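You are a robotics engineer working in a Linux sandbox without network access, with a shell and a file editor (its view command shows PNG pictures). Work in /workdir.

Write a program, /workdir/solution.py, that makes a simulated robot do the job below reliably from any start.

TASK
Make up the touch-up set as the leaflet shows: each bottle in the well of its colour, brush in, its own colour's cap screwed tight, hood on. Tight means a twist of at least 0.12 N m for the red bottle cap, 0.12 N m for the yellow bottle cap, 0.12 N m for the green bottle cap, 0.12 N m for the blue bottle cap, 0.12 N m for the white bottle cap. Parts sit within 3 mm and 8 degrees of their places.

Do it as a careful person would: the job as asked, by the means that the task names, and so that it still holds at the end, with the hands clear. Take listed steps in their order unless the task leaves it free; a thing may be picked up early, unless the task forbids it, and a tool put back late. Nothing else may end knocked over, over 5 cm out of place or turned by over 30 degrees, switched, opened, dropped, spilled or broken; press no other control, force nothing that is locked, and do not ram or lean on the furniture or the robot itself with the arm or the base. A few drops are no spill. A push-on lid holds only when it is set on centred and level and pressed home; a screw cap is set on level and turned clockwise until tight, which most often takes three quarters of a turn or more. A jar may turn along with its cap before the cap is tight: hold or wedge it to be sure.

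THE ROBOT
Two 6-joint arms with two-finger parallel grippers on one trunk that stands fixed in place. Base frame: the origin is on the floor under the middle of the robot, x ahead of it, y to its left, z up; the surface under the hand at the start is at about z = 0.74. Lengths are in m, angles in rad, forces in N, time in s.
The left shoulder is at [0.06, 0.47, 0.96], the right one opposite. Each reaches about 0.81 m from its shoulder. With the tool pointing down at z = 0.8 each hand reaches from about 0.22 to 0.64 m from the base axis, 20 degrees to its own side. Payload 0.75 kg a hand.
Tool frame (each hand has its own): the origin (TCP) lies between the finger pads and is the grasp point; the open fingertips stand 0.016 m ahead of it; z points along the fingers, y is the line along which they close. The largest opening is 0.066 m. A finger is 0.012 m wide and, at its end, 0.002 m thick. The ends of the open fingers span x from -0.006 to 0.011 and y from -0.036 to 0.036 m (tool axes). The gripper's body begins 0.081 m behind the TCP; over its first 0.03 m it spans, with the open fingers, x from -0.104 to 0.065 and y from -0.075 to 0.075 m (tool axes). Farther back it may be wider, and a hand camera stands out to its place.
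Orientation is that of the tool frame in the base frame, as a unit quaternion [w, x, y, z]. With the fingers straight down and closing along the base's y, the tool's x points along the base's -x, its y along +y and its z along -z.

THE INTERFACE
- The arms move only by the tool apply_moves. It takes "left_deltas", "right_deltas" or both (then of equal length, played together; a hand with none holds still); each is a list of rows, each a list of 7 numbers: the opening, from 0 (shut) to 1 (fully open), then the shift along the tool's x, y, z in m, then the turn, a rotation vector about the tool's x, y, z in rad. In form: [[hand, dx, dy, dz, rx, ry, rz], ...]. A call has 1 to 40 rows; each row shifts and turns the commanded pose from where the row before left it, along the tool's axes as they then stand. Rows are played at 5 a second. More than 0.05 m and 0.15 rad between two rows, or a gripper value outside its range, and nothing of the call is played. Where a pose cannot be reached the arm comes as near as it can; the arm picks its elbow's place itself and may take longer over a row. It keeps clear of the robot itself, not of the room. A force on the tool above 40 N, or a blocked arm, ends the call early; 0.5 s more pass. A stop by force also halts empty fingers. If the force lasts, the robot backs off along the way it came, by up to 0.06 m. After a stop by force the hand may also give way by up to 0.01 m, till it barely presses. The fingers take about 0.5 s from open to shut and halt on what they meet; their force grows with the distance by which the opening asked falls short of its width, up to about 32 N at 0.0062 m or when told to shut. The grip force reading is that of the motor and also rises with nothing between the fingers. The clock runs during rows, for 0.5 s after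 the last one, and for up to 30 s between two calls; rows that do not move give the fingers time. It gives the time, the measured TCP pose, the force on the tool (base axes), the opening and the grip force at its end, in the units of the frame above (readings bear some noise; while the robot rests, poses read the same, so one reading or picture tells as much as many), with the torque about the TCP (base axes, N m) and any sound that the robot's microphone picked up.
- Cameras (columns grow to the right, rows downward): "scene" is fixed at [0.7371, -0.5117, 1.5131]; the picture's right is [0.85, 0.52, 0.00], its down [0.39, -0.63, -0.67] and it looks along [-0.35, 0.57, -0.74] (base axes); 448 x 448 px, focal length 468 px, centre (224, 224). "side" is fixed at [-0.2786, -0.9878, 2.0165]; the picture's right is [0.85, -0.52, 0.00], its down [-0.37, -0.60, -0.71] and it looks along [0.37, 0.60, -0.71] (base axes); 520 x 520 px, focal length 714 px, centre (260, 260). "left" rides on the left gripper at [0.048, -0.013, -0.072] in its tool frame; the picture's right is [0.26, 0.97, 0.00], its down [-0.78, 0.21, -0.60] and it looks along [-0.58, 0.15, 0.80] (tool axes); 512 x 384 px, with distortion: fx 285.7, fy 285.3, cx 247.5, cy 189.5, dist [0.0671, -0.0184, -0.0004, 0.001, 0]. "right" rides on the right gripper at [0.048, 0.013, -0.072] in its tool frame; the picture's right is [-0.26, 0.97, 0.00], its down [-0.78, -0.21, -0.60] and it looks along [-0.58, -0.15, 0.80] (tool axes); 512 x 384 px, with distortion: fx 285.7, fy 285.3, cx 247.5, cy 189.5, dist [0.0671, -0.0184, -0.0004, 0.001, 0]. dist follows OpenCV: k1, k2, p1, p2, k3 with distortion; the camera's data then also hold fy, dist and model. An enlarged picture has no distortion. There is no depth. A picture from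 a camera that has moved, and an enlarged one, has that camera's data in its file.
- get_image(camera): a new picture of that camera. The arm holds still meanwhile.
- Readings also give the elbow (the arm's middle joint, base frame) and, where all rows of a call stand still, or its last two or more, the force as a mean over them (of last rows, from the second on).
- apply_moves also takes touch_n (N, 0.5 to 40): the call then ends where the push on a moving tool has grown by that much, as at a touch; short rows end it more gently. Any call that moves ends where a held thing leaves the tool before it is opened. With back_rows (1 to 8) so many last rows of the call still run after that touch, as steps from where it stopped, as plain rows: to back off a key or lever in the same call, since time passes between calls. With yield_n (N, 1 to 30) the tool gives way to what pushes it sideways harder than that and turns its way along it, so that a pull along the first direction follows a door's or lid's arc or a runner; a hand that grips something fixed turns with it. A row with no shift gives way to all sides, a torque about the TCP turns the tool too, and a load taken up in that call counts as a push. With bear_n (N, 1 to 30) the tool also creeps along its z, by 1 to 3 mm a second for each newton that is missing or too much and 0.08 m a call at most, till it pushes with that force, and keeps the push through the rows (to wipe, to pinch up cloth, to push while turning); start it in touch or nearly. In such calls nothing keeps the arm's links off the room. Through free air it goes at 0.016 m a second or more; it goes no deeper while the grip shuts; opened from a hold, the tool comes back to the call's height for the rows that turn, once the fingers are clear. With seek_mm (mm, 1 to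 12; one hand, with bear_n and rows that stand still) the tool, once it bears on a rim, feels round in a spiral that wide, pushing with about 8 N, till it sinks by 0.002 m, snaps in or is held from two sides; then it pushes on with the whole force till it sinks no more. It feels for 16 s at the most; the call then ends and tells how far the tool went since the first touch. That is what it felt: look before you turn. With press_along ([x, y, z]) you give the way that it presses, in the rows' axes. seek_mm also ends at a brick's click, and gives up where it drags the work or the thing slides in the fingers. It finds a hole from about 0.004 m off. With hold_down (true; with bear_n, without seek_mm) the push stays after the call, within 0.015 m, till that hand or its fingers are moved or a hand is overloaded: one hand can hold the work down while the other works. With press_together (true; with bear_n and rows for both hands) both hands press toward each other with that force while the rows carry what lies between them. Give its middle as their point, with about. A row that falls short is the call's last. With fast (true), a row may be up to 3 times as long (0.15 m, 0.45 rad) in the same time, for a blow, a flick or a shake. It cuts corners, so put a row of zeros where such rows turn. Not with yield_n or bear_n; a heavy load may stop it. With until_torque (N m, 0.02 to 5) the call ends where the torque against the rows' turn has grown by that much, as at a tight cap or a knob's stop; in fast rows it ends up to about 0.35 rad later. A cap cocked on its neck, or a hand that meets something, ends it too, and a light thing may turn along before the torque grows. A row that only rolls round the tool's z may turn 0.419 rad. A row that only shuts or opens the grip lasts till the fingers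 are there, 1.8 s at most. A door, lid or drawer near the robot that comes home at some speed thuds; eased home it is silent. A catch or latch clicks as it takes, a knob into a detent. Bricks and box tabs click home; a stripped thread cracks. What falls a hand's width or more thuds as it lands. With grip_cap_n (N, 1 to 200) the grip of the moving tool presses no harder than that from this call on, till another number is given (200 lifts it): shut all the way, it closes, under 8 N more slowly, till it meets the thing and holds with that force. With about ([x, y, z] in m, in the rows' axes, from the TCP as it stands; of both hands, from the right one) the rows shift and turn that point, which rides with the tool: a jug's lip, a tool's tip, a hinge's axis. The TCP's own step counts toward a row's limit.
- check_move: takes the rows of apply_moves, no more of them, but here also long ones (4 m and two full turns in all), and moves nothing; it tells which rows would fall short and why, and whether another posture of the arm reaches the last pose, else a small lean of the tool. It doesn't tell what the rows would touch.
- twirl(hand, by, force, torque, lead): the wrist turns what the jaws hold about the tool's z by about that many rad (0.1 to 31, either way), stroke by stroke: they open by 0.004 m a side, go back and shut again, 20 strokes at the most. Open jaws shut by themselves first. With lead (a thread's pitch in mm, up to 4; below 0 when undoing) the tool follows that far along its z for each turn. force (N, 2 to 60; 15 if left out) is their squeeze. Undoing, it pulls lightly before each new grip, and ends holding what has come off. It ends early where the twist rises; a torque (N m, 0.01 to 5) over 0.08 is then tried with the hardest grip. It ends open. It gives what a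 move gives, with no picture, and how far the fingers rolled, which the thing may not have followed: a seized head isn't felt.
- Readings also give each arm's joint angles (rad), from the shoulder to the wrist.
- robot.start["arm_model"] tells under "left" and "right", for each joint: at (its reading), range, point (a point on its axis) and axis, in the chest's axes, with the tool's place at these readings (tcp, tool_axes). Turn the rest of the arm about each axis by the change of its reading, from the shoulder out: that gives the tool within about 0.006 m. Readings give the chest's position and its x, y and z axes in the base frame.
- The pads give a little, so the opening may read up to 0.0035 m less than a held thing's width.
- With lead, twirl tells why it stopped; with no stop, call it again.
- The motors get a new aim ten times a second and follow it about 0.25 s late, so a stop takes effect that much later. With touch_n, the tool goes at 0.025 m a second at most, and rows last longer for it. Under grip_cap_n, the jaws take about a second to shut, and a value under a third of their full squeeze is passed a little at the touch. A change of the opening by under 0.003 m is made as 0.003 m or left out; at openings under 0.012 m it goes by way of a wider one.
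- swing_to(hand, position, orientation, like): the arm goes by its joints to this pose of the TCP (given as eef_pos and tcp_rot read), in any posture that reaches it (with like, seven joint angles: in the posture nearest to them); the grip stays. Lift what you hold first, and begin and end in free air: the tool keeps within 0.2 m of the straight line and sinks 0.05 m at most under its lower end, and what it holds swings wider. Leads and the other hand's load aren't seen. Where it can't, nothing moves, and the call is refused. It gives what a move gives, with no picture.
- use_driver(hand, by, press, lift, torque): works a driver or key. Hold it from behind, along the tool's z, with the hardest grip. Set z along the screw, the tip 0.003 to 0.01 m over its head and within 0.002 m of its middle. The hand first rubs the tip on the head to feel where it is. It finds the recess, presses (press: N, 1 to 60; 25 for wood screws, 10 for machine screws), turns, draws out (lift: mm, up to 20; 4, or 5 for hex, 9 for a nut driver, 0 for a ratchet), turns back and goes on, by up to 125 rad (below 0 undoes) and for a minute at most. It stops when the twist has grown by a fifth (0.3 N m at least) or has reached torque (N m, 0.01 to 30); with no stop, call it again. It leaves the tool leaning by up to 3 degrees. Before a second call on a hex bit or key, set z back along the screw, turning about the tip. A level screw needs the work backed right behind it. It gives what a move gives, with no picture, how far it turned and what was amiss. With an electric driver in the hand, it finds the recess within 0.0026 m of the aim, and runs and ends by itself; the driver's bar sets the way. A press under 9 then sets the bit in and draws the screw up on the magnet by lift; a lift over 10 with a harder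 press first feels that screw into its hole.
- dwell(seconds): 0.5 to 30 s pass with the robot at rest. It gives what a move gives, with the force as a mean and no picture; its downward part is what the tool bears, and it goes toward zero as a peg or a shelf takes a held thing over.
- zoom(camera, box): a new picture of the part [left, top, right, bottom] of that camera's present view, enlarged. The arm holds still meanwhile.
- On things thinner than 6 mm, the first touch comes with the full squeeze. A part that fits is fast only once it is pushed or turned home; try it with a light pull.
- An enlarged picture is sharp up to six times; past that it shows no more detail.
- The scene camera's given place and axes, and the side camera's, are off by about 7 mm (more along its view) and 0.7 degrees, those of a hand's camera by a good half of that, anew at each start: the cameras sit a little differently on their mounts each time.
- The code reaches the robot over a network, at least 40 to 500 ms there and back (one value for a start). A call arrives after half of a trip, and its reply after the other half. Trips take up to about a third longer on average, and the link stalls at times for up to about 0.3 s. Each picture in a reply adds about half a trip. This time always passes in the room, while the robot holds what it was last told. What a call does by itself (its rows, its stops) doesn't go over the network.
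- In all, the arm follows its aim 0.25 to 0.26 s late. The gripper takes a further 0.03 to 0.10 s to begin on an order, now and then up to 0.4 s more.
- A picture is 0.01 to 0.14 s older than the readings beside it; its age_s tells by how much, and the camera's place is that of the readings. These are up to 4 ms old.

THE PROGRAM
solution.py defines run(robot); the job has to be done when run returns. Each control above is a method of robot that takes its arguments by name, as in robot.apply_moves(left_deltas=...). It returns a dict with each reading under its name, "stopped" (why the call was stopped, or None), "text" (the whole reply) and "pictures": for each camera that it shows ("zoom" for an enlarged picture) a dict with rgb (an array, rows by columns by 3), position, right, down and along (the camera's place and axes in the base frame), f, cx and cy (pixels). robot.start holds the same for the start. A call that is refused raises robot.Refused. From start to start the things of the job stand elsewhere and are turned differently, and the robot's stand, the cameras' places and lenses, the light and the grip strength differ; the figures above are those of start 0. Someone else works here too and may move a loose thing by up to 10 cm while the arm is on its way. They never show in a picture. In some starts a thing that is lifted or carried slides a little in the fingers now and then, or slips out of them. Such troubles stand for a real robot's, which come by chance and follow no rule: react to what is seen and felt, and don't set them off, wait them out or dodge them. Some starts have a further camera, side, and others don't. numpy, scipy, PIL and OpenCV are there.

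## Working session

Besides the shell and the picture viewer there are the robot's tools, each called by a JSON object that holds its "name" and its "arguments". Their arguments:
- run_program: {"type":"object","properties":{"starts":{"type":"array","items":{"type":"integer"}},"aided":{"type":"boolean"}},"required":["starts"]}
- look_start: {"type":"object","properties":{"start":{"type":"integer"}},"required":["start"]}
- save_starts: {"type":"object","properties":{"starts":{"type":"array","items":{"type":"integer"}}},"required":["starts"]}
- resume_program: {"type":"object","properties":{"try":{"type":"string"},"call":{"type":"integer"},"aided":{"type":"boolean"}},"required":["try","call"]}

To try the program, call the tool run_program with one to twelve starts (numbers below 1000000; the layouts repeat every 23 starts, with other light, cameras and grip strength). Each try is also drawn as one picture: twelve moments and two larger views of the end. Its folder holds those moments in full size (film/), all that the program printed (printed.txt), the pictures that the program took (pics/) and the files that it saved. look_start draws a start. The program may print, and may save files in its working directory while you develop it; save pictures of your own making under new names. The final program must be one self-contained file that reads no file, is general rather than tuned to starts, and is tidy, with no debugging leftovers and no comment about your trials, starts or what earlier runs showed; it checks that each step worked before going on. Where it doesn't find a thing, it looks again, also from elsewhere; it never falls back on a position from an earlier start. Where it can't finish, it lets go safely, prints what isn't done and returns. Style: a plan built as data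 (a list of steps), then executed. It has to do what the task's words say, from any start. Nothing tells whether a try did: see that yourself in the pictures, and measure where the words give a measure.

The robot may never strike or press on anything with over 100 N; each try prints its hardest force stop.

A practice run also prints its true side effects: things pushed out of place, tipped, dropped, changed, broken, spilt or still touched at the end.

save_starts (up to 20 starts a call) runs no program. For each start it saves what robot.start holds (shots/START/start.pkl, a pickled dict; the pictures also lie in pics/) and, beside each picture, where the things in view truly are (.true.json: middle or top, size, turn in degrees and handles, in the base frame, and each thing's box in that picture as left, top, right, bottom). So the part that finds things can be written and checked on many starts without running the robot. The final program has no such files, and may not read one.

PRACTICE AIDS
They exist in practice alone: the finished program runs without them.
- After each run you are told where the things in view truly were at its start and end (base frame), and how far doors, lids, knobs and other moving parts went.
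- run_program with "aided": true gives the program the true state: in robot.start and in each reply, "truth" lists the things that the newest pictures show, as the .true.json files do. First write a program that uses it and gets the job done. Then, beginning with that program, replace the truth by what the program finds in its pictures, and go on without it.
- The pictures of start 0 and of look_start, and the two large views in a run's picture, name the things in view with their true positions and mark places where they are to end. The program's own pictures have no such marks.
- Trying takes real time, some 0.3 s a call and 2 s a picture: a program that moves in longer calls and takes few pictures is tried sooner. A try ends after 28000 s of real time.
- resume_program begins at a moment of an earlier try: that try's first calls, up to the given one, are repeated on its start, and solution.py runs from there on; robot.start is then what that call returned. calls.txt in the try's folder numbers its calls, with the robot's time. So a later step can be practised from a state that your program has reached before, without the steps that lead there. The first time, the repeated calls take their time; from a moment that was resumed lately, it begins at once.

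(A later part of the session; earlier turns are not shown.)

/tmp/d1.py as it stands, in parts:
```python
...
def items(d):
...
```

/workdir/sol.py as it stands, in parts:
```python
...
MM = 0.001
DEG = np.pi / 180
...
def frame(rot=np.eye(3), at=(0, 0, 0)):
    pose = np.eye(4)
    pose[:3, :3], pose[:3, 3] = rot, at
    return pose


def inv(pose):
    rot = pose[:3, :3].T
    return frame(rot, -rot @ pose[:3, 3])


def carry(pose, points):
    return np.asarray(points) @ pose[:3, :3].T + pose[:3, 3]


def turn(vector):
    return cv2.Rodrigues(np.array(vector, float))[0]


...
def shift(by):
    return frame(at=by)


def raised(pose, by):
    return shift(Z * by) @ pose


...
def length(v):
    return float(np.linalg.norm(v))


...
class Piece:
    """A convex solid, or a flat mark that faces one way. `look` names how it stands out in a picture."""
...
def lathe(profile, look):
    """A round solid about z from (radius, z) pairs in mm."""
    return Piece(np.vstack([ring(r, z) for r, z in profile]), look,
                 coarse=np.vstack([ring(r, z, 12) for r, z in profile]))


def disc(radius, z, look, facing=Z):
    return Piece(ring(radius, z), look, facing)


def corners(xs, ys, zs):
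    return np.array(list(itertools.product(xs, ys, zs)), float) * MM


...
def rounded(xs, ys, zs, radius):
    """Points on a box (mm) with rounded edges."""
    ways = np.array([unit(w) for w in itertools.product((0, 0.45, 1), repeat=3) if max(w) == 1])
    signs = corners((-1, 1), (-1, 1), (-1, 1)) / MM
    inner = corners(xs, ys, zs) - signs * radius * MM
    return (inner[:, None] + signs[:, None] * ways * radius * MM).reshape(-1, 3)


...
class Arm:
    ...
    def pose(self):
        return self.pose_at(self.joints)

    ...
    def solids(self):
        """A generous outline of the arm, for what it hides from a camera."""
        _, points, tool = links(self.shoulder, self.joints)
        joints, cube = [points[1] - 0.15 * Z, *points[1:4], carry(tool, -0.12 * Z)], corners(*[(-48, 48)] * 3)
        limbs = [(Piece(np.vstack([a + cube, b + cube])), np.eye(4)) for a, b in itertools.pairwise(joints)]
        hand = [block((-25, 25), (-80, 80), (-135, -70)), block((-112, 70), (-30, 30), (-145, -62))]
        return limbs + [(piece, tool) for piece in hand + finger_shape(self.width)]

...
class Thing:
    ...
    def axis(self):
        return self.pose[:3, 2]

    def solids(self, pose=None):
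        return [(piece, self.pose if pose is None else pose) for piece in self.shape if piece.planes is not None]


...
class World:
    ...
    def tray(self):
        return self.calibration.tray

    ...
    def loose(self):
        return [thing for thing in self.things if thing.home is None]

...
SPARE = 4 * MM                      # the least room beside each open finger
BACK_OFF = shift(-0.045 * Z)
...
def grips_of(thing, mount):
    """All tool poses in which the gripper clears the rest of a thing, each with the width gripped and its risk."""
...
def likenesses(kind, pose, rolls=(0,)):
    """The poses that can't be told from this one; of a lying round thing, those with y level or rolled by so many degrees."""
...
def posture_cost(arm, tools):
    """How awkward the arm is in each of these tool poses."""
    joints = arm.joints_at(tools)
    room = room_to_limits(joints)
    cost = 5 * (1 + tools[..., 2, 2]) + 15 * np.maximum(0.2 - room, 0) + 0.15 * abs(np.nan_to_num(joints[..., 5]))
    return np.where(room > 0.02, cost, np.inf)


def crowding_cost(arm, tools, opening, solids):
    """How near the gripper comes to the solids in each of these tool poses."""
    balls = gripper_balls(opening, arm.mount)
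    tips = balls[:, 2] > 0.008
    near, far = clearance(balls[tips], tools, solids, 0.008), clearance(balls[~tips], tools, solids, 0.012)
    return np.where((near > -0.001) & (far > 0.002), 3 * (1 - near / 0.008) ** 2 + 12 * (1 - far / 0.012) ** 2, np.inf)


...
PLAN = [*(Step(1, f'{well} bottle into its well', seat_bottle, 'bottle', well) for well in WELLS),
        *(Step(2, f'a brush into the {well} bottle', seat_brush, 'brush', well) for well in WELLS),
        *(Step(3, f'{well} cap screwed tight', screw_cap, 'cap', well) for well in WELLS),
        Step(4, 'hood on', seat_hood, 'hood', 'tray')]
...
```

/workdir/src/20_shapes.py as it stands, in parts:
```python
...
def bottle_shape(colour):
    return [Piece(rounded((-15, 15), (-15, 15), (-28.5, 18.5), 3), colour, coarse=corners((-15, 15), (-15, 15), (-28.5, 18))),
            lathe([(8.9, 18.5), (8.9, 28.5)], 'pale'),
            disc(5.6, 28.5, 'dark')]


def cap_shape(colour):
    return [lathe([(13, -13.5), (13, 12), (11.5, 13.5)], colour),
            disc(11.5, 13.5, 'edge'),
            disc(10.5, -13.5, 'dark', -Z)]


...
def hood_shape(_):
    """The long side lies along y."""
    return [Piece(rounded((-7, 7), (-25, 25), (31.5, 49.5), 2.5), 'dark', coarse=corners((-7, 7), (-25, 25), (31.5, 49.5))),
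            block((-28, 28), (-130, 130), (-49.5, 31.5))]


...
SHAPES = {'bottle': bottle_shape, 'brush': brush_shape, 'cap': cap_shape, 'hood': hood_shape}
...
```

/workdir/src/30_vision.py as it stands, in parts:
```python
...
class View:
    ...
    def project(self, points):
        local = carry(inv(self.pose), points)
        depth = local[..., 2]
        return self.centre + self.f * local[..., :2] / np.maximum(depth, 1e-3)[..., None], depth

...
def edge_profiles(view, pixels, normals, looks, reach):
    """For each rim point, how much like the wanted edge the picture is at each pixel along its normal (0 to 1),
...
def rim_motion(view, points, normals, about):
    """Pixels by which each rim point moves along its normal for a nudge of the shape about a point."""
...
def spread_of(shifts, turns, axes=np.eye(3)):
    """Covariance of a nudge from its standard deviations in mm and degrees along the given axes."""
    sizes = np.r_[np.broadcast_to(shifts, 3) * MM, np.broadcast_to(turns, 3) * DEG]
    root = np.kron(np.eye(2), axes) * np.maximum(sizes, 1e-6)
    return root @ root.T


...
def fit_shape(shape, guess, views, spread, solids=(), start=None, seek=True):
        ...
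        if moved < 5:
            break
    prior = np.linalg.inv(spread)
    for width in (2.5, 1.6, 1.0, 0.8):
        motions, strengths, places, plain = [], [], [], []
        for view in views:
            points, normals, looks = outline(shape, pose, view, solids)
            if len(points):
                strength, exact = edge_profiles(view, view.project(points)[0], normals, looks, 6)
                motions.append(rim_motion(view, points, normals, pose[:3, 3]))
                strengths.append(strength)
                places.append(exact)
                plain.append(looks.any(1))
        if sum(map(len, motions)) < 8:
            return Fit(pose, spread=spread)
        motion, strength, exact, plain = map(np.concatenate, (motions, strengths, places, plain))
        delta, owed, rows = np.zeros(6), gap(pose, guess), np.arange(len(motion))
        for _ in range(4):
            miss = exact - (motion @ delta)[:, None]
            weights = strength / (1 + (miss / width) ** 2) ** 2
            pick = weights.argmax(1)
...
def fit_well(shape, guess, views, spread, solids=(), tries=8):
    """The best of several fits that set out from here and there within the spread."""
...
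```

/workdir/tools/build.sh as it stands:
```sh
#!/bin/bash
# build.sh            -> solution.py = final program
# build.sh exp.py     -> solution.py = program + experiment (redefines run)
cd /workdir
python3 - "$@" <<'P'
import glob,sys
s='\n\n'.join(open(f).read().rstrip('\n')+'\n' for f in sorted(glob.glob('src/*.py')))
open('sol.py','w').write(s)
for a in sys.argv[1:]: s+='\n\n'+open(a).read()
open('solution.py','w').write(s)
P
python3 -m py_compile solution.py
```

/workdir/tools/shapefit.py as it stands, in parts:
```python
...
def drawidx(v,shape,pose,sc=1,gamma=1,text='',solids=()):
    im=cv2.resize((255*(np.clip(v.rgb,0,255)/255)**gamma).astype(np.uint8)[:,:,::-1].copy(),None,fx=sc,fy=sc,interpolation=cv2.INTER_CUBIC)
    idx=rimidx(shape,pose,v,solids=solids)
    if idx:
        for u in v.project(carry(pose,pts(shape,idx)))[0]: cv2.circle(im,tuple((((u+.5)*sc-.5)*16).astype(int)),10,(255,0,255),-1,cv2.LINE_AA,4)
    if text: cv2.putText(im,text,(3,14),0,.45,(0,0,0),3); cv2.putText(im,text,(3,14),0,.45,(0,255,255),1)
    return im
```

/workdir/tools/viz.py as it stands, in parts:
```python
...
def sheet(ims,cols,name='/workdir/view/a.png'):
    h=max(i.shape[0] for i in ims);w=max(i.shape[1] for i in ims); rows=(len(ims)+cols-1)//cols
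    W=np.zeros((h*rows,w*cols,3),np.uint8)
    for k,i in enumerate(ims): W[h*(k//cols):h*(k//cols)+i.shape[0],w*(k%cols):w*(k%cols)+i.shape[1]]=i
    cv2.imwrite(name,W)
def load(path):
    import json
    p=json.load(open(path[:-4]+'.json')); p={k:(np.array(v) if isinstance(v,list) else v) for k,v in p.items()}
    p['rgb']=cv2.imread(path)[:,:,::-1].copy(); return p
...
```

View /workdir/view/cap.png

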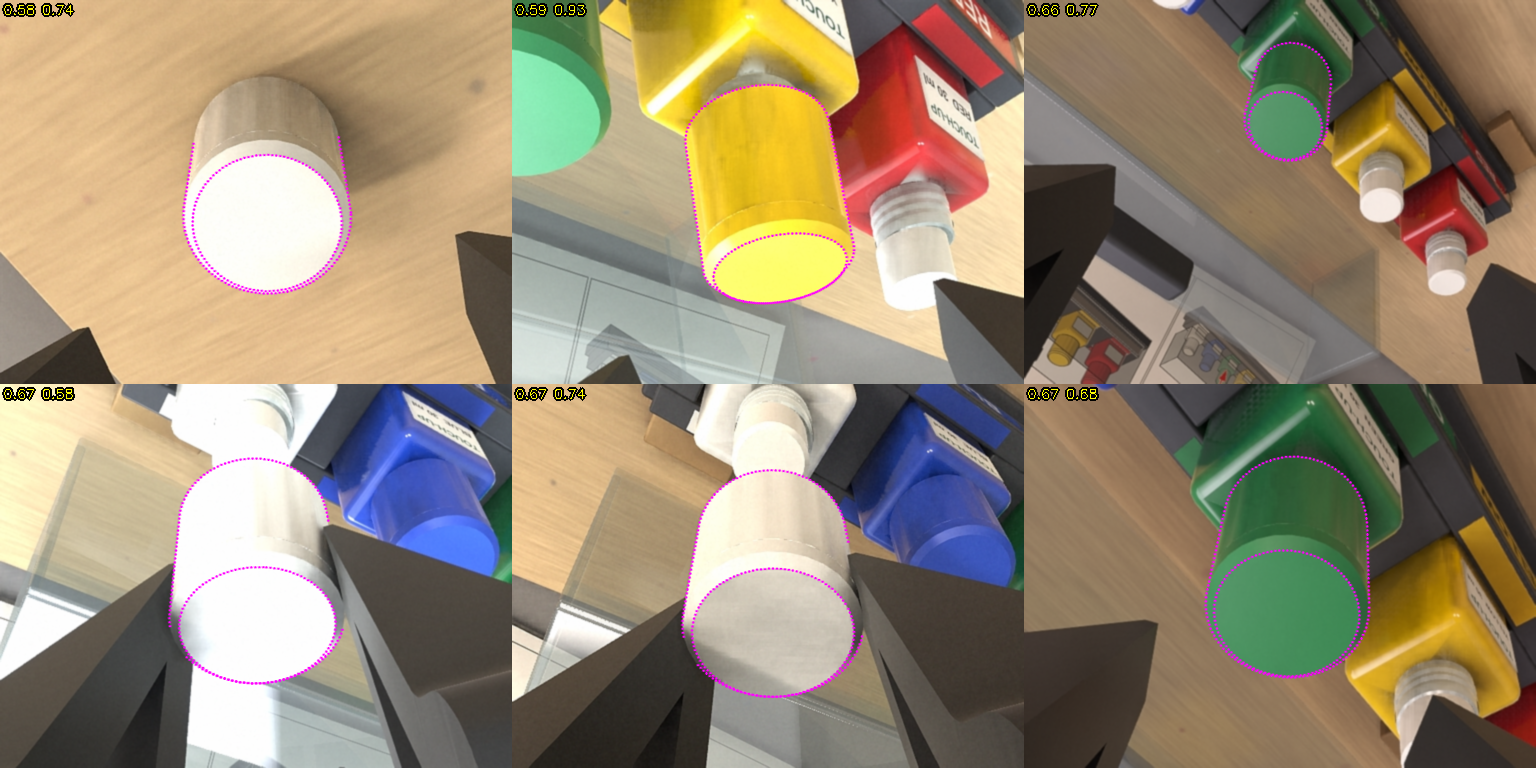

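View /workdir/view/bottle.png

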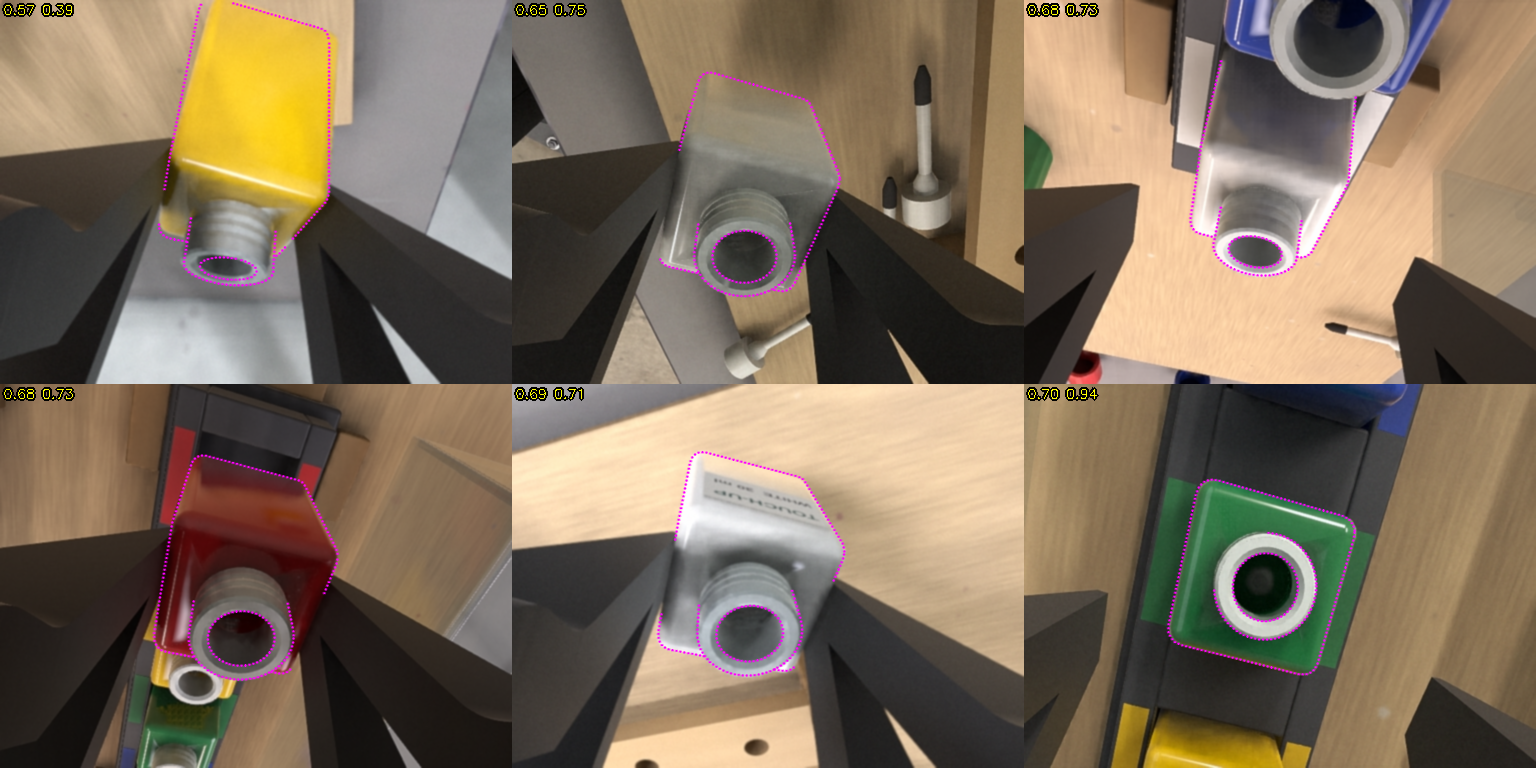

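```bash
cd /workdir && cp -r src /tmp/src_022 && python3 - <<'E'
import re
def sub(f,a,b,n=1):
    s=open(f).read(); assert s.count(a)>=1,(f,a); open(f,'w').write(s.replace(a,b))
f='src/20_shapes.py'
sub(f,"""    return [Piece(rounded((-15, 15), (-15, 15), (-28.5, 18.5), 3), colour, coarse=corners((-15, 15), (-15, 15), (-28.5, 18))),
            lathe([(8.9, 18.5), (8.9, 28.5)], 'pale'),
            disc(5.6, 28.5, 'dark')]""","""    return [Piece(rounded((-15, 15), (-15, 15), (-28.5, 17.7), 3.1), colour, coarse=corners((-15, 15), (-15, 15), (-28.5, 17.3))),
            lathe([(8.73, 17.7), (8.73, 27.8)], 'pale'),
            disc(5.55, 27.8, 'dark')]""")
sub(f,"""    return [lathe([(13, -13.5), (13, 12), (11.5, 13.5)], colour),
            disc(11.5, 13.5, 'edge'),
            disc(10.5, -13.5, 'dark', -Z)]""","""    return [lathe([(12.8, -13.3), (12.8, 11.7), (11.3, 13.3)], colour),
            disc(11.3, 13.3, 'edge'),
            disc(10.5, -13.3, 'dark', -Z)]""")
sub(f,"rounded((-7, 7), (-25, 25), (31.5, 49.5), 2.5)","rounded((-7, 7), (-24.9, 24.9), (31.5, 49.5), 3)")
f='src/30_vision.py'
sub(f,"""                strength, exact = edge_profiles(view, view.project(points)[0], normals, looks, 6)
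                motions.append(rim_motion(view, points, normals, pose[:3, 3]))
                strengths.append(strength)
                places.append(exact)""","""                strength, exact = edge_profiles(view, view.project(points)[0], normals, looks, 6)
                grain = np.clip(view.f * 0.3 * MM / length(view.eye - pose[:3, 3]), 1, 2)     # pixels to which the shapes are true
                motions.append(rim_motion(view, points, normals, pose[:3, 3]) / grain)
                strengths.append(strength)
                places.append(exact / grain)""")
E
tools/build.sh; cat > /tmp/d3.py <<'E'
import sys; sys.path.insert(0,'/workdir/tools')
import pickle
from shapefit import *
import viz,collections
D=pickle.load(open('/tmp/d1.pkl','rb')); R=collections.defaultdict(list); bad=[]
for o in D:
    v=o['view']; v.rgb=v.rgb.astype(np.float32); sh=SHAPES[o['kind']](o['col'])
    f=fit_well(sh,o['pose'],[v],spread_of(2,2),o['solids'],2); R[o['kind'],o['tag']].append((o['sup'],f.support,f.hold,(o['true'][2,3]-f.pose[2,3])/MM))
    if f.support<.7: bad.append((f.support,drawidx(v,sh,f.pose,text='%.2f %.2f %.2f'%(o['sup'],f.support,f.hold),solids=o['solids'])))
    v.rgb=v.rgb.astype(np.uint8)
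for k,r in R.items(): r=np.array(r); print(k,'old',np.percentile(r[:,0],(0,10,50)).round(2),'new',np.percentile(r[:,1],(0,10,50)).round(2),'hold',np.percentile(r[:,2],(0,10,50)).round(2),'z %.1f+-%.1f'%(r[:,3].mean(),r[:,3].std()))
bad.sort(key=lambda b:b[0]); viz.sheet([b[1] for b in bad[:9]],3)
E
python3 /tmp/d3.py
```

```text
('bottle', 'locate') old [0.68 0.73 0.8 ] new [0.28 0.68 0.92] hold [0.12 0.61 0.88] z 0.4+-0.6
('bottle', 'load') old [0.57 0.68 0.79] new [0.52 0.77 0.9 ] hold [0.39 0.71 0.85] z 0.7+-0.5
('brush', 'locate') old [0.64 0.71 0.87] new [0.09 0.49 0.87] hold [0.09 0.5  0.82] z 0.1+-0.6
('brush', 'load') old [0.56 0.6  0.76] new [0.2  0.63 0.77] hold [0.11 0.44 0.69] z 0.2+-1.2
('cap', 'locate') old [0.58 0.67 0.86] new [0.64 0.71 0.91] hold [0.19 0.62 0.87] z -0.1+-0.7
('cap', 'load') old [0.67 0.74 0.97] new [0.71 0.78 0.96] hold [0.48 0.6  0.9 ] z 0.3+-0.5
('hood', 'locate') old [0.79 0.85 0.99] new [0.69 0.77 0.99] hold [0.56 0.68 0.98] z 0.1+-0.5
('hood', 'load') old [0.6  0.64 0.82] new [0.57 0.63 0.9 ] hold [0.34 0.41 0.69] z 0.6+-0.5
```

View /workdir/view/a.png

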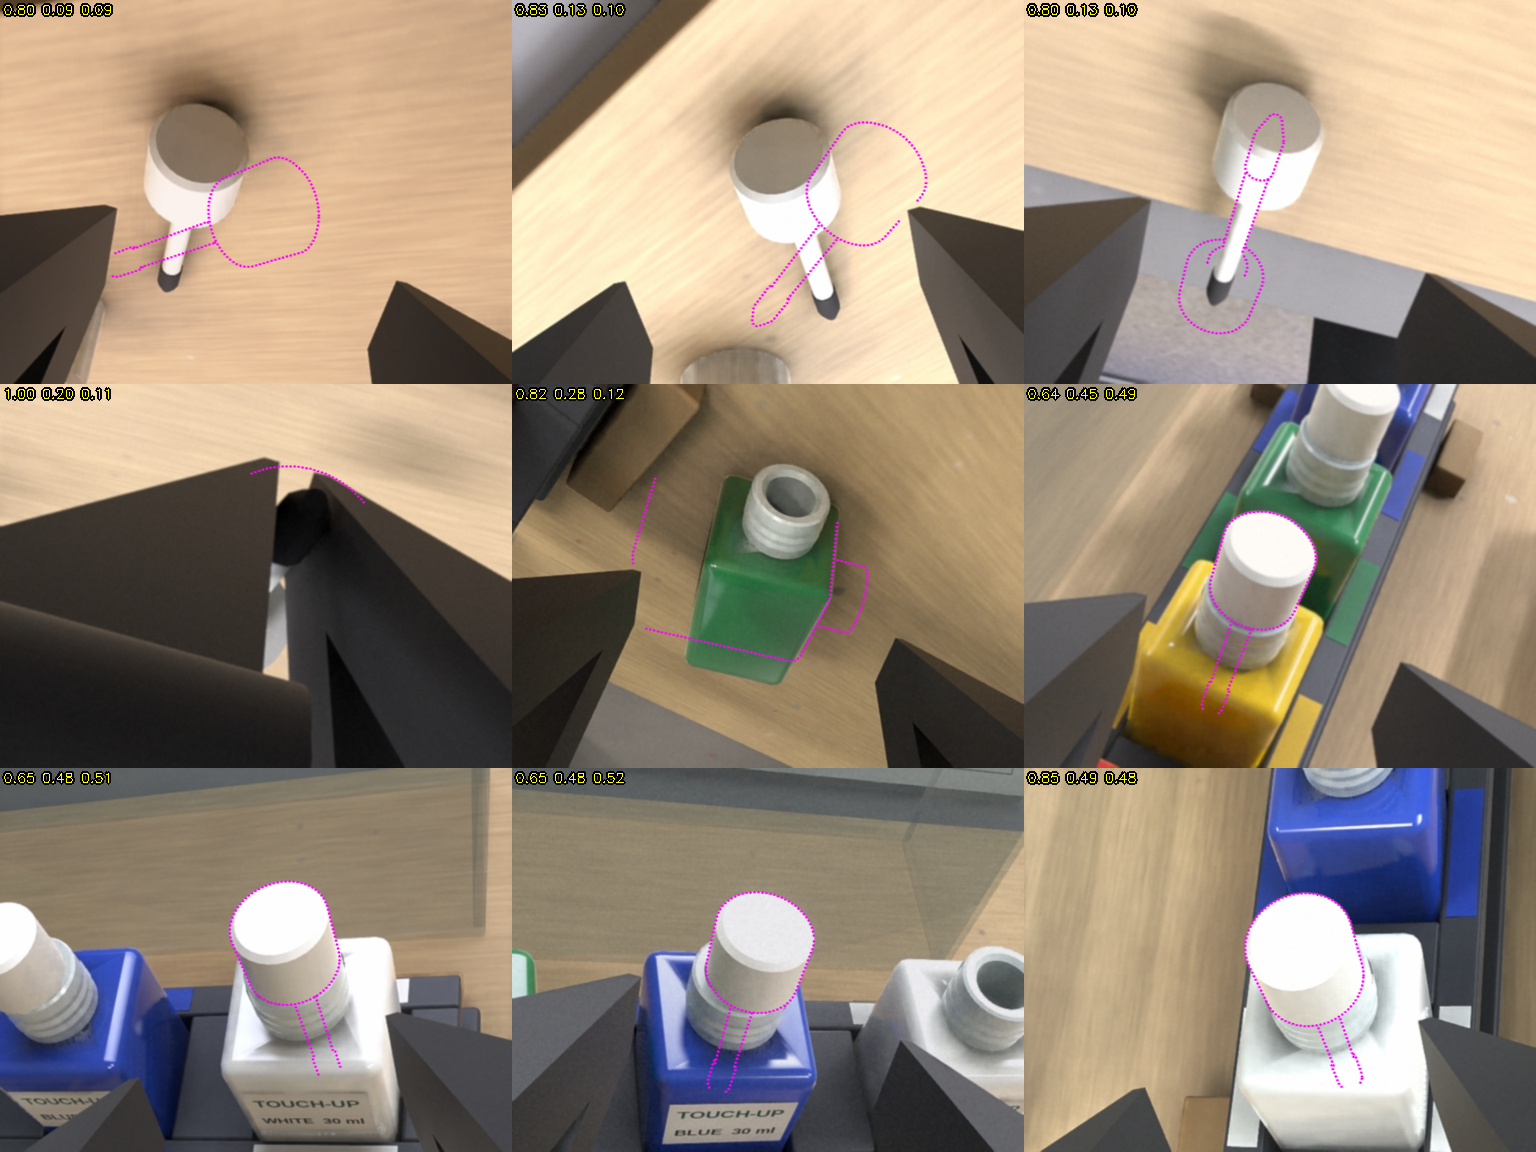

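```bash
cd /workdir && for s in 18 0 5 6; do echo == $s; grep -E "lower|step|TROUBLE" runs/022_start$s/log.txt | sed -E 's/^\[[^]]*\] //; s/aside \[[^]]*\] //; s/F \[ *[-0-9.]+ +[-0-9.]+ +([-0-9.]+) *\]/F\1/; s/lower //; s/miss //; s/ +/ /g' | awk '/^step/{printf "\n%s :: ",$0; next}{printf "%s; ",$0}' | grep -E "bottle" | cut -c1-420; done
```

```text
== 18
step green bottle into its well :: h 24 [0.6 0.7 0.4] F0.7; h 10 [-0.4 -0.7 0. ] F1.7; h -2 [ 0. -1. 1.8] F4.9; 
step blue bottle into its well :: h 24 [ 0.6 0.8 -3.4] F-0.2; h 10 [ 3.1 -1.4 7. ] F9.5; h 32 [ 1.8 -1.2 4.4] F-2.7; h 24 [-0.3 -0.9 -2.8] F-0.3; h 10 [-1. 1.5 -4.2] F1.3; h -2 [0. 1.4 0.6] F4.3; 
step yellow bottle into its well :: h 24 [-0.2 -0.3 -0. ] F1.8; h 10 [-0.7 0.4 -2. ] F1.6; h -2 [-0.9 0.6 0.8] F4.9; 
step white bottle into its well :: h 24 [-0. 0.4 -3. ] F0.2; h 10 [-1.1 -0.6 -0. ] F1.3; h -2 [-0. -0.3 1.1] F4.; 
step red bottle into its well :: h 24 [-0.4 0.5 -0.4] F1.7; h 10 [-0.7 -1. 1. ] F2.2; h -2 [-0.8 -0.9 0.9] F8.5; 
step a brush into the green bottle :: h 45 [-2.2 -1.7 -2.9] F1.7; h 32 [-1. -0.6 -1.9] F2.2; h -2 [ 0.3 -0.4 0.3] F4.3; 
step a brush into the blue bottle :: h 45 [-0.5 0.6 -0. ] F1.5; h 32 [-1.3 0.4 -1.5] F2.5; h -2 [-0.8 -0.2 0.7] F4.3; 
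step a brush into the yellow bottle :: h 45 [-0.2 -2.1 -2.7] F2.2; h 32 [-0.5 -0.2 -2.4] F3.; h -2 [-0. 0.1 -1. ] F3.7; 
step a brush into the white bottle :: h 45 [-1.1 -0.2 -2.3] F2.5; h 32 [ 1.1 -1.1 -3.2] F3.2; h -2 [ 0.1 -0.4 1.9] F7.7; 
step a brush into the red bottle :: h 45 [-1.8 0.7 -2. ] F2.6; h 32 [ 0.6 -0.1 -2. ] F3.3; h -2 [ 0.3 -1.4 -0.1] F5.7; 
== 0
step green bottle into its well :: TROUBLE green bottle into its well: the left arm stopped on its way: stopped in row 6 (left hand): the held thing left the tool; the commanded pose is now the measured one; 
step blue bottle into its well :: h 24 [ 0.6 0.2 -1.4] F0.6; h 10 [-1.1 1.4 -3.4] F1.7; h -2 [-1.2 1.7 -0.1] F5.3; 
step yellow bottle into its well :: h 24 [-0.9 0.7 -2.6] F0.9; h 10 [-0.5 0.9 -2.2] F2.1; h -2 [-0.4 0.7 -0.2] F4.6; 
step white bottle into its well :: h 24 [-2.1 -0. -2.5] F0.5; h 10 [-0.3 0.1 -2.8] F1.8; h -2 [0.2 0.4 1.8] F6.5; 
step red bottle into its well :: h 24 [-0.6 1. -1.9] F1.4; h 10 [-0.7 0.3 -1.4] F2.2; h -2 [-1.2 0.2 -1.3] F3.1; 
step green bottle into its well :: h 24 [-0.8 1.2 -1.5] F2.; h 10 [-1.3 0.7 -1. ] F2.1; h -2 [ 0. -0.7 1.8] F3.5; 
step a brush into the green bottle :: h 45 [-0.5 1.1 0.2] F3.2; h 32 [ 0.6 -0.9 0.1] F3.1; h -2 [ 0.4 -0.2 1.6] F3.4; 
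step a brush into the blue bottle :: h 45 [-2.4 2. -0.3] F2.1; h 32 [ 0.7 -0.4 -2.4] F1.5; h -2 [ 2.3 -1.3 0.1] F3.7; TROUBLE a brush into the blue bottle: the brush is not in its place; 
step a brush into the yellow bottle :: h 45 [-2.2 3.2 -6. ] F2.3; h 32 [-0.1 -2.6 -1.1] F1.7; h -2 [ 1.1 -1.9 0.3] F2.4; 
step a brush into the white bottle :: h 45 [ 0.1 0.7 -0.6] F1.9; h 32 [ 0. -1.1 -1.5] F2.9; h -2 [-1. 1.8 0.3] F4.; 
step a brush into the red bottle :: TROUBLE a brush into the red bottle: no grip gets the brush to its place; 
step a brush into the blue bottle :: 
step a brush into the red bottle :: TROUBLE a brush into the red bottle: no grip gets the brush to its place; 
step a brush into the red bottle :: TROUBLE a brush into the red bottle: no grip gets the brush to its place; 
step a brush into the red bottle :: TROUBLE a brush into the red bottle: no grip gets the brush to its place; 
step a brush into the red bottle :: TROUBLE a brush into the red bottle: no grip gets the brush to its place; 
== 5
step green bottle into its well :: h 24 [ 0.6 -0.4 3.1] F1.; h 10 [ 2.5 -0.5 6.1] F7.4; h 32 [ 1.7 -0.5 -0.5] F-3.6; h 24 [ 0.6 -1.6 5.5] F-2.9; h 10 [-1.1 -0.8 0.2] F0.9; h -2 [-0.8 0.2 -0.1] F4.8; 
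step blue bottle into its well :: h 24 [ 2.6 -2. 9.3] F-0.1; h 10 [ 2. -0.8 5.7] F12.9; h 32 [ 0.5 0.7 -1.2] F-4.1; h 10 [-0.2 -1.8 6.9] F-1.2; h -2 [ 0.1 -2. 14.3] F4.; h 26 [-1.8 0.4 0.5] F-4.2; h 10 [ 0.4 -0.5 5.2] F4.; h -2 [ 0.1 -0.5 0.2] F8.1; 
step yellow bottle into its well :: h 24 [-1. 0.5 -1.4] F1.6; h 10 [-2.3 -0.9 -1.5] F1.9; h -2 [-1.9 -0.8 0.6] F1.6; 
step white bottle into its well :: h 24 [-0.2 -0.3 -0.6] F0.8; h 10 [ 0.4 -1.6 2.4] F1.5; h -2 [ 0.2 -1.8 1.1] F5.3; 
step red bottle into its well :: h 24 [0.2 0.5 0.5] F1.8; h 10 [-0.8 -0.7 0.3] F1.6; h -2 [-1.4 -1.1 1. ] F3.7; 
step a brush into the green bottle :: h 45 [-3.5 0.5 -2.8] F1.6; h 32 [-0.3 -0.1 -1.9] F2.8; h -2 [ 0.2 -1.9 0.2] F4.6; 
step a brush into the blue bottle :: h 45 [-0.5 -0.8 -0.8] F3.3; h 32 [ 0.2 1.5 -0.8] F2.9; h -2 [-0.7 -0.4 1.2] F5.1; 
step a brush into the yellow bottle :: h 45 [-1.1 -1.1 -1.4] F2.8; h 32 [-0.7 1.3 -2.4] F2.8; h -2 [ 0.5 0.6 -0.5] F4.3; 
step a brush into the white bottle :: h 45 [ 0.5 -1.3 -1.1] F2.5; h 32 [1.3 1.2 5. ] F2.2; h -2 [-0.8 -0.3 0.8] F4.2; 
step a brush into the red bottle :: h 45 [-0.3 1.7 -2.5] F2.6; h 32 [ 0.3 1.5 -2.6] F2.6; h -2 [-0.6 0.2 1.4] F8.1; 
== 6
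step green bottle into its well :: h 24 [-1. 1. -4.3] F0.5; h 10 [-0.6 0.3 -3.5] F1.6; h -2 [ 1.3 -1.3 0.9] F4.8; 
step blue bottle into its well :: h 24 [-1.5 -0.8 -1.5] F0.4; h 10 [-1.3 -0.4 -2.1] F0.6; h -2 [ 0.3 -1. -0. ] F1.6; 
step yellow bottle into its well :: h 24 [0.4 1.4 1.1] F1.9; h 10 [ 0.8 0.8 -1.2] F1.4; h -2 [1.8 0.1 1.4] F4.1; h 24 [-0.4 0.8 -1.7] F0.8; h 10 [0.8 0.8 4.8] F6.9; h -2 [1.2 0.4 1.6] F1.; 
step white bottle into its well :: h 24 [-2.8 -1.2 -5.9] F4.8; h 10 [-0.3 1.5 -2.3] F1.8; h -2 [0.7 0.9 1.1] F4.2; 
step red bottle into its well :: h 24 [ 1.4 -0.3 2.5] F2.; h 10 [0.1 0.2 0.1] F2.1; h -2 [0.1 0.4 2.6] F2.3; 
step a brush into the green bottle :: h 45 [-2.8 0.6 -4.1] F2.5; h 32 [-0.3 1.6 -1.8] F2.6; h -2 [-0.4 2.1 1. ] F3.4; 
step a brush into the blue bottle :: h 45 [-0.2 -0.4 -0.3] F2.2; h 32 [ 1.2 -1.1 -1. ] F1.7; h -2 [0.7 1.2 0.7] F3.6; 
step a brush into the yellow bottle :: h 45 [-2.2 0.1 -3.9] F1.9; h 32 [ 0.8 0.3 -1.3] F2.5; h -2 [1.8 0.4 2.8] F3.4; 
step a brush into the white bottle :: h 45 [-0.7 -0.6 -1. ] F1.4; h 32 [ 0.3 1.3 -1.6] F1.2; h -2 [0.2 0.7 1.1] F4.6; 
step a brush into the red bottle :: h 45 [ 0.1 1.6 -1.2] F1.5; h 32 [-0.4 0.3 -1.3] F2.2; h -2 [-0.3 -0.9 1.4] F3.1; 
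```

```bash
cd /workdir && cat > /tmp/c3.py <<'E'
import sys; sys.path.insert(0,'/workdir/tools')
from offline import *
import sol
def ck(path):
    class U(pickle.Unpickler):
        def persistent_load(s,i): return None if i=='ROBOT' else PLAN[int(i[4:])] if i.startswith('STEP') else getattr(sol,i)
    return U(open(path,'rb')).load()[0][0]
def takeable(w,t):
    """least cost of any grip at the thing's place"""
    poses=likenesses(t.kind,t.pose,ROLLS); solids=w.solids(t); best=(np.inf,None)
    grips,widths,risks=G
    up=poses[:,2,:3]
    r,c=np.nonzero((abs(up@grips[:,:3,1].T)<LIM)&(up@grips[:,:3,2].T<-.42))
    for a in w.arms.values():
        tools=poses[r]@grips[c]; cost=posture_cost(a,tools)+risks[c]/2+np.where(np.isfinite(posture_cost(a,tools@BACK_OFF)+posture_cost(a,raised(tools,.03))),0,np.inf)
        for wd in np.unique(widths[c]):
            s=(widths[c]==wd)&np.isfinite(cost)
            if s.any(): cost[s]+=np.maximum(crowding_cost(a,tools[s],wd+2*SPARE,solids),crowding_cost(a,tools[s]@shift(-.02*Z),wd+2*SPARE,solids))
        if cost.min()<best[0]: best=(cost.min(),widths[c][cost.argmin()])
    return best
ROLLS=(0,13,-13); LIM=.26
if __name__=='__main__':
    w=ck('/workdir/runs/022_start0/ck/0389.pkl'); 
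    for t in w.loose():
        if t.kind=='brush': print((carry(inv(w.tray),t.at)/MM).round(1),t.axis.round(2)); b=t
    w.things=[t for t in w.things if t.home]+[b]
    if len(sys.argv)>1: exec(sys.argv[1])
    G=list(grips_of(b,w.arms['left'].mount)); print(takeable(w,b))
    xs=np.arange(-140,-55,8); 
    for y in (0,-60,-75):
      print('y',y,'   x',xs)
      for yaw in range(0,360,30):
        line=''
        for x in xs:
            b.pose=w.tray@frame(turn(Z*yaw*DEG)@turn(Y*np.pi/2),np.array([x,y,-22])*MM)
            c,wd=takeable(w,b); line+='   . ' if np.isinf(c) else '%2.0f/%-2.0f'%(wd/MM,c); line+=' '
        print('%3d'%yaw,line)
E
time python3 /tmp/c3.py
```

```text
[-114.6  -59.6  -23.9] [ 0.01 -1.    0.02]
(inf, None)
y 0    x [-140 -132 -124 -116 -108 -100  -92  -84  -76  -68  -60]
  0  4/5   4/5   4/6   4/7   4/11  4/12 16/6  16/3  16/2  16/2  16/4  
 30  4/6   4/6   4/9   4/12  4/15    .     .     .  16/11 16/10  4/14 
 60  4/7   4/10  4/15    .     .     .     .     .     .  12/12 12/10 
 90 12/7  12/7  12/8  12/10 12/12    .     .     .  12/15 12/9  12/7  
120 16/3  16/7  12/8  12/10 12/14    .     .     .     .     .     .  
150 16/1  16/1  16/3  16/7  16/8     .     .     .     .   4/13  4/10 
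180 16/1  16/1  16/1  16/1  16/2  16/5  16/7   4/10  4/7   4/7   4/6  
210 16/1  16/1  16/2  16/5  16/7     .     .     .     .   4/14  4/11 
240 16/3  16/5  12/8  12/13    .     .     .     .     .     .   4/14 
270 12/7  12/7  12/8  12/12    .     .     .     .     .     .  12/11 
300  4/7   4/10 12/17    .     .     .     .     .     .     .  12/12 
330  4/6   4/6   4/9   4/12  4/15    .     .     .  16/9  16/9   4/13 
y -60    x [-140 -132 -124 -116 -108 -100  -92  -84  -76  -68  -60]
  0  4/5   4/5   4/6   4/7   4/11 16/11 16/6  16/2  16/1  16/1  16/4  
 30  4/6   4/6   4/9   4/12  4/15    .     .     .  16/8  16/7   4/13 
 60  4/7   4/10 12/18    .     .     .     .     .     .  12/12 12/12 
 90 12/7  12/7  12/8  12/10 12/12    .     .     .     .  12/11 12/9  
120 16/3  16/5  12/9  12/10 12/14    .     .     .     .     .   4/13 
150 16/1  16/1  16/2  16/4  16/8     .     .     .   4/14  4/13  4/10 
180 16/1  16/1  16/1  16/1  16/2  16/5  16/7   4/9   4/7   4/6   4/6  
210 16/1  16/1  16/3  16/7  16/8     .     .     .     .   4/11  4/8  
240 16/3  16/7  12/8  12/12    .     .     .     .     .     .  12/15 
270 12/7  12/7  12/9  12/16    .     .     .     .     .  12/12 12/9  
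300  4/7   4/10  4/14    .     .     .     .     .     .  12/15 12/11 
330  4/6   4/6   4/9   4/11  4/15    .     .     .  16/9  16/9   4/15 
y -75    x [-140 -132 -124 -116 -108 -100  -92  -84  -76  -68  -60]
  0  4/5   4/5   4/6   4/7   4/11 16/12 16/5  16/2  16/4  16/4  16/6  
 30  4/6   4/6   4/9   4/13  4/17    .     .     .  16/9  16/7   4/13 
 60  4/7   4/10 12/18    .     .     .     .     .  12/14 12/12 12/11 
 90 12/7  12/7  12/8  12/10 12/12    .     .     .     .  12/9  12/8  
120 16/3  16/5  12/10 12/10 12/14    .     .     .     .     .     .  
150 16/1  16/1  16/2  16/4  16/7     .     .     .   4/13  4/11  4/10 
180 16/1  16/1  16/1  16/1  16/3  16/6  16/9   4/9   4/6   4/7   4/6  
210 16/1  16/1  16/3  16/7     .     .     .     .   4/15  4/12  4/8  
240 16/4  16/7  12/8  12/12    .     .     .     .     .     .     .  
270 12/7  12/7  12/9     .     .     .     .     .     .  12/12 12/9  
300  4/7   4/10  4/14    .     .     .     .     .     .  12/13 12/12 
330  4/6   4/6   4/9   4/11  4/15    .     .     .  16/8  16/9   4/13 
real	0m24.879s
user	0m23.694s
sys	0m1.372s
```

```bash
cd /workdir && ls runs | tail -12; for d in runs/025* runs/026*; do echo $d; grep -v pic $d/log.txt | cut -c1-230 | grep -v "   up" | tail -20; done
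```

```text
021_start119
021_start120
021_start121
021_start122
022_start0
022_start18
022_start5
022_start6
023_start18
024_start18
025_start5
026_start5
runs/025_start5
[698 1353s cpu2] true-est [1.6 5.  1.3] yaw -90 tilt 0
[699 1353s cpu2] CRASH Traceback (most recent call last):
  File "solution.py", line 2123, in guarded
    try: return f(*a)
                ~^^^^
  File "solution.py", line 2145, in exp
                 ~~~~~~~~~~^^^^^^^^^^^^^^^^^^^^^^^^^^^^^^^^^^^^^^^^^^^^^^^^^^^^^^^^^^^^
  File "solution.py", line 958, in gaze
    view = self.zoom(camera, self.fixed_cameras[camera], points)
  File "solution.py", line 954, in zoom
                ~~~~~~~~~~~~~~~^^^^^^^^^^^^^^^^^^^^^^^^
  File "solution.py", line 2098, in f
    _t[1]+=1; s.see(out,name,kw)
              ~~~~~^^^^^^^^^^^^^
  File "solution.py", line 2092, in see
    if tkind(t) in('bottle','cap','hood'): _truth['fixed']=[o for o in _truth['fixed'] if o['name']!=t['name']]
                                                                       ~~~~~~^^^^^^^^^
KeyError: 'fixed'

[699 1353s cpu2] END
runs/026_start5
[697 1353s cpu1] side 1
[698 1353s cpu1] true-est [0.4 5.6 0.6] yaw -90 tilt 1
[704 1359s cpu1] plain 0 0 OUT [-1.2 -0.2 -2.4] [ 0.1 -0.7 -0.7] [ 1.7 -1.2  5.4] Fz 8 true-est [-0.1  4.9 -3.9] yaw -90 tilt 0
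[714 1370s cpu2] tilt 0 0 OUT [-0.4  0.5  0.4] [ 0.8 -0.1 -1.6] [ 2.5 -0.2 -0.2] [ 0.7 -0.9 -0. ] [ 1.8 -1.1  6. ] Fz 12 true-est [ 0.2  5.6 -3.6] yaw -90 tilt 0
[724 1381s cpu2] tilt 3 0 OUT [-1.2  0.7 -0.4] [-2.5 -0.1 -1.9] [ 1.   0.3 -2. ] [-0.2  0.3 -0.8] [ 2.4 -2.   6.3] Fz 6 true-est [-0.3  5.6 -2.9] yaw -90 tilt 1
[734 1392s cpu2] tilt -3 0 IN  [ 0.1  0.2 -0.5] [ 0.9 -2.8  5.5] [ 2.1 -1.4  4. ] [ 1.7 -1.2  7. ] [ 5.6 -2.5  3.9] Fz 0 true-est [-0.7  5.8  0.3] yaw -90 tilt 0
[744 1403s cpu2] tilt 0 0 IN  [ 0.9  0.6 -1.5] [-1.1 -1.4 -1.5] [ 1.3 -0.3  0. ] [ 0.5 -0.2  3.1] [-2.  -0.6  3.1] Fz 6 true-est [1.7 5.  0.9] yaw -90 tilt 2
[750 1408s cpu2] plain 0 0 OUT [-1.5  4.3 -4. ] [ 5.  -1.2  7.7] Fz 5 true-est [-1.   5.1  0.1] yaw -90 tilt 0
[760 1419s cpu2] tilt 5 0 IN  [-1.1 -1.1  0.3] [-2.8  0.5 -1.4] [ 0.6 -0.6  0.6] [ 0.6 -0.8  1.8] [-0.8 -0.3  2.8] Fz 6 true-est [-1.5  5.1  0.4] yaw -90 tilt 1
[770 1430s cpu2] tilt -5 0 OUT [ 0.4 -0.1 -1.4] [1.9 1.2 3.8] [1.9 1.7 3.9] [2.3 0.5 7.4] [ 4.9 -3.  18.4] Fz 16 true-est [-2.3  5.1  1.2] yaw -91 tilt 0
[780 1441s cpu2] tilt 0 1.5 IN  [-0.7 -0.2  0.7] [ 1.8 -2.1  2.4] [ 2.3 -0.7  1.5] [ 2.5 -1.   5.8] [-0.1 -1.5  2.2] Fz 2 true-est [-0.2  4.7  1.2] yaw -90 tilt 2
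[790 1452s cpu2] tilt 0 -1.5 IN  [0.6 0.8 0.3] [-4.1  0.9 -4. ] [ 0.8  0.7 -1.9] [ 1.4  0.3 -0.7] [-1.  -0.2  2.8] Fz 6 true-est [1.  5.4 1.7] yaw -90 tilt 2
[797 1459s cpu2] plain 0 0 IN  [-2.2  3.  -0.2] [-0.9 -1.6 -1.4] [-0.4 -2.7  1.5] Fz 5 true-est [0.3 5.6 0.8] yaw -90 tilt 2
[803 1464s cpu2] plain 2 0 OUT [-1.9  0.3 -4.2] [ 2.4 -1.5  6.5] Fz 8 true-est [-0.8  5.6  1.7] yaw -90 tilt 0
[809 1469s cpu3] plain -2 0 OUT [-0.4 -1.2 -1.1] [ 2.9 -1.2  6.7] Fz 10 true-est [-1.7  5.6  1.2] yaw -90 tilt 0
[819 1479s cpu3] tilt 0 0 IN  [ 0.8 -0.1  1.4] [-0.8 -1.9  0.6] [ 0.5 -1.  -0.7] [ 0.1 -1.3  0.8] [-3.2 -0.6  3.5] Fz 3 true-est [2.5 4.5 1.6] yaw -90 tilt 4
[829 1490s cpu3] tilt 0 3 OUT [-0.1 -1.7 -0. ] [-1.4  1.4  1.3] [-0.5  0.2  0. ] [-0.3 -1.8  6.2] [ 4.5 -1.7 14.1] Fz 10 true-est [-1.8  4.1  1.1] yaw -89 tilt 2
[839 1501s cpu3] tilt 0 -3 OUT [ 0.9  0.2 -0.5] [-0.6  1.3  0.3] [ 2.2  2.1 -2. ] [1.8 2.  1.1] [-0.   1.1  4.3] Fz 5 true-est [-0.2  4.5  0.8] yaw -90 tilt 2
[849 1512s cpu3] tilt 0 0 IN  [0.8 0.2 0.8] [0.2 0.6 1. ] [0.7 0.  1.2] [ 0.5 -0.6  3.4] [ 0.6 -2.2  2.9] Fz 2 true-est [-0.2  4.4  1.2] yaw -90 tilt 1
[852 1515s cpu3] END
```

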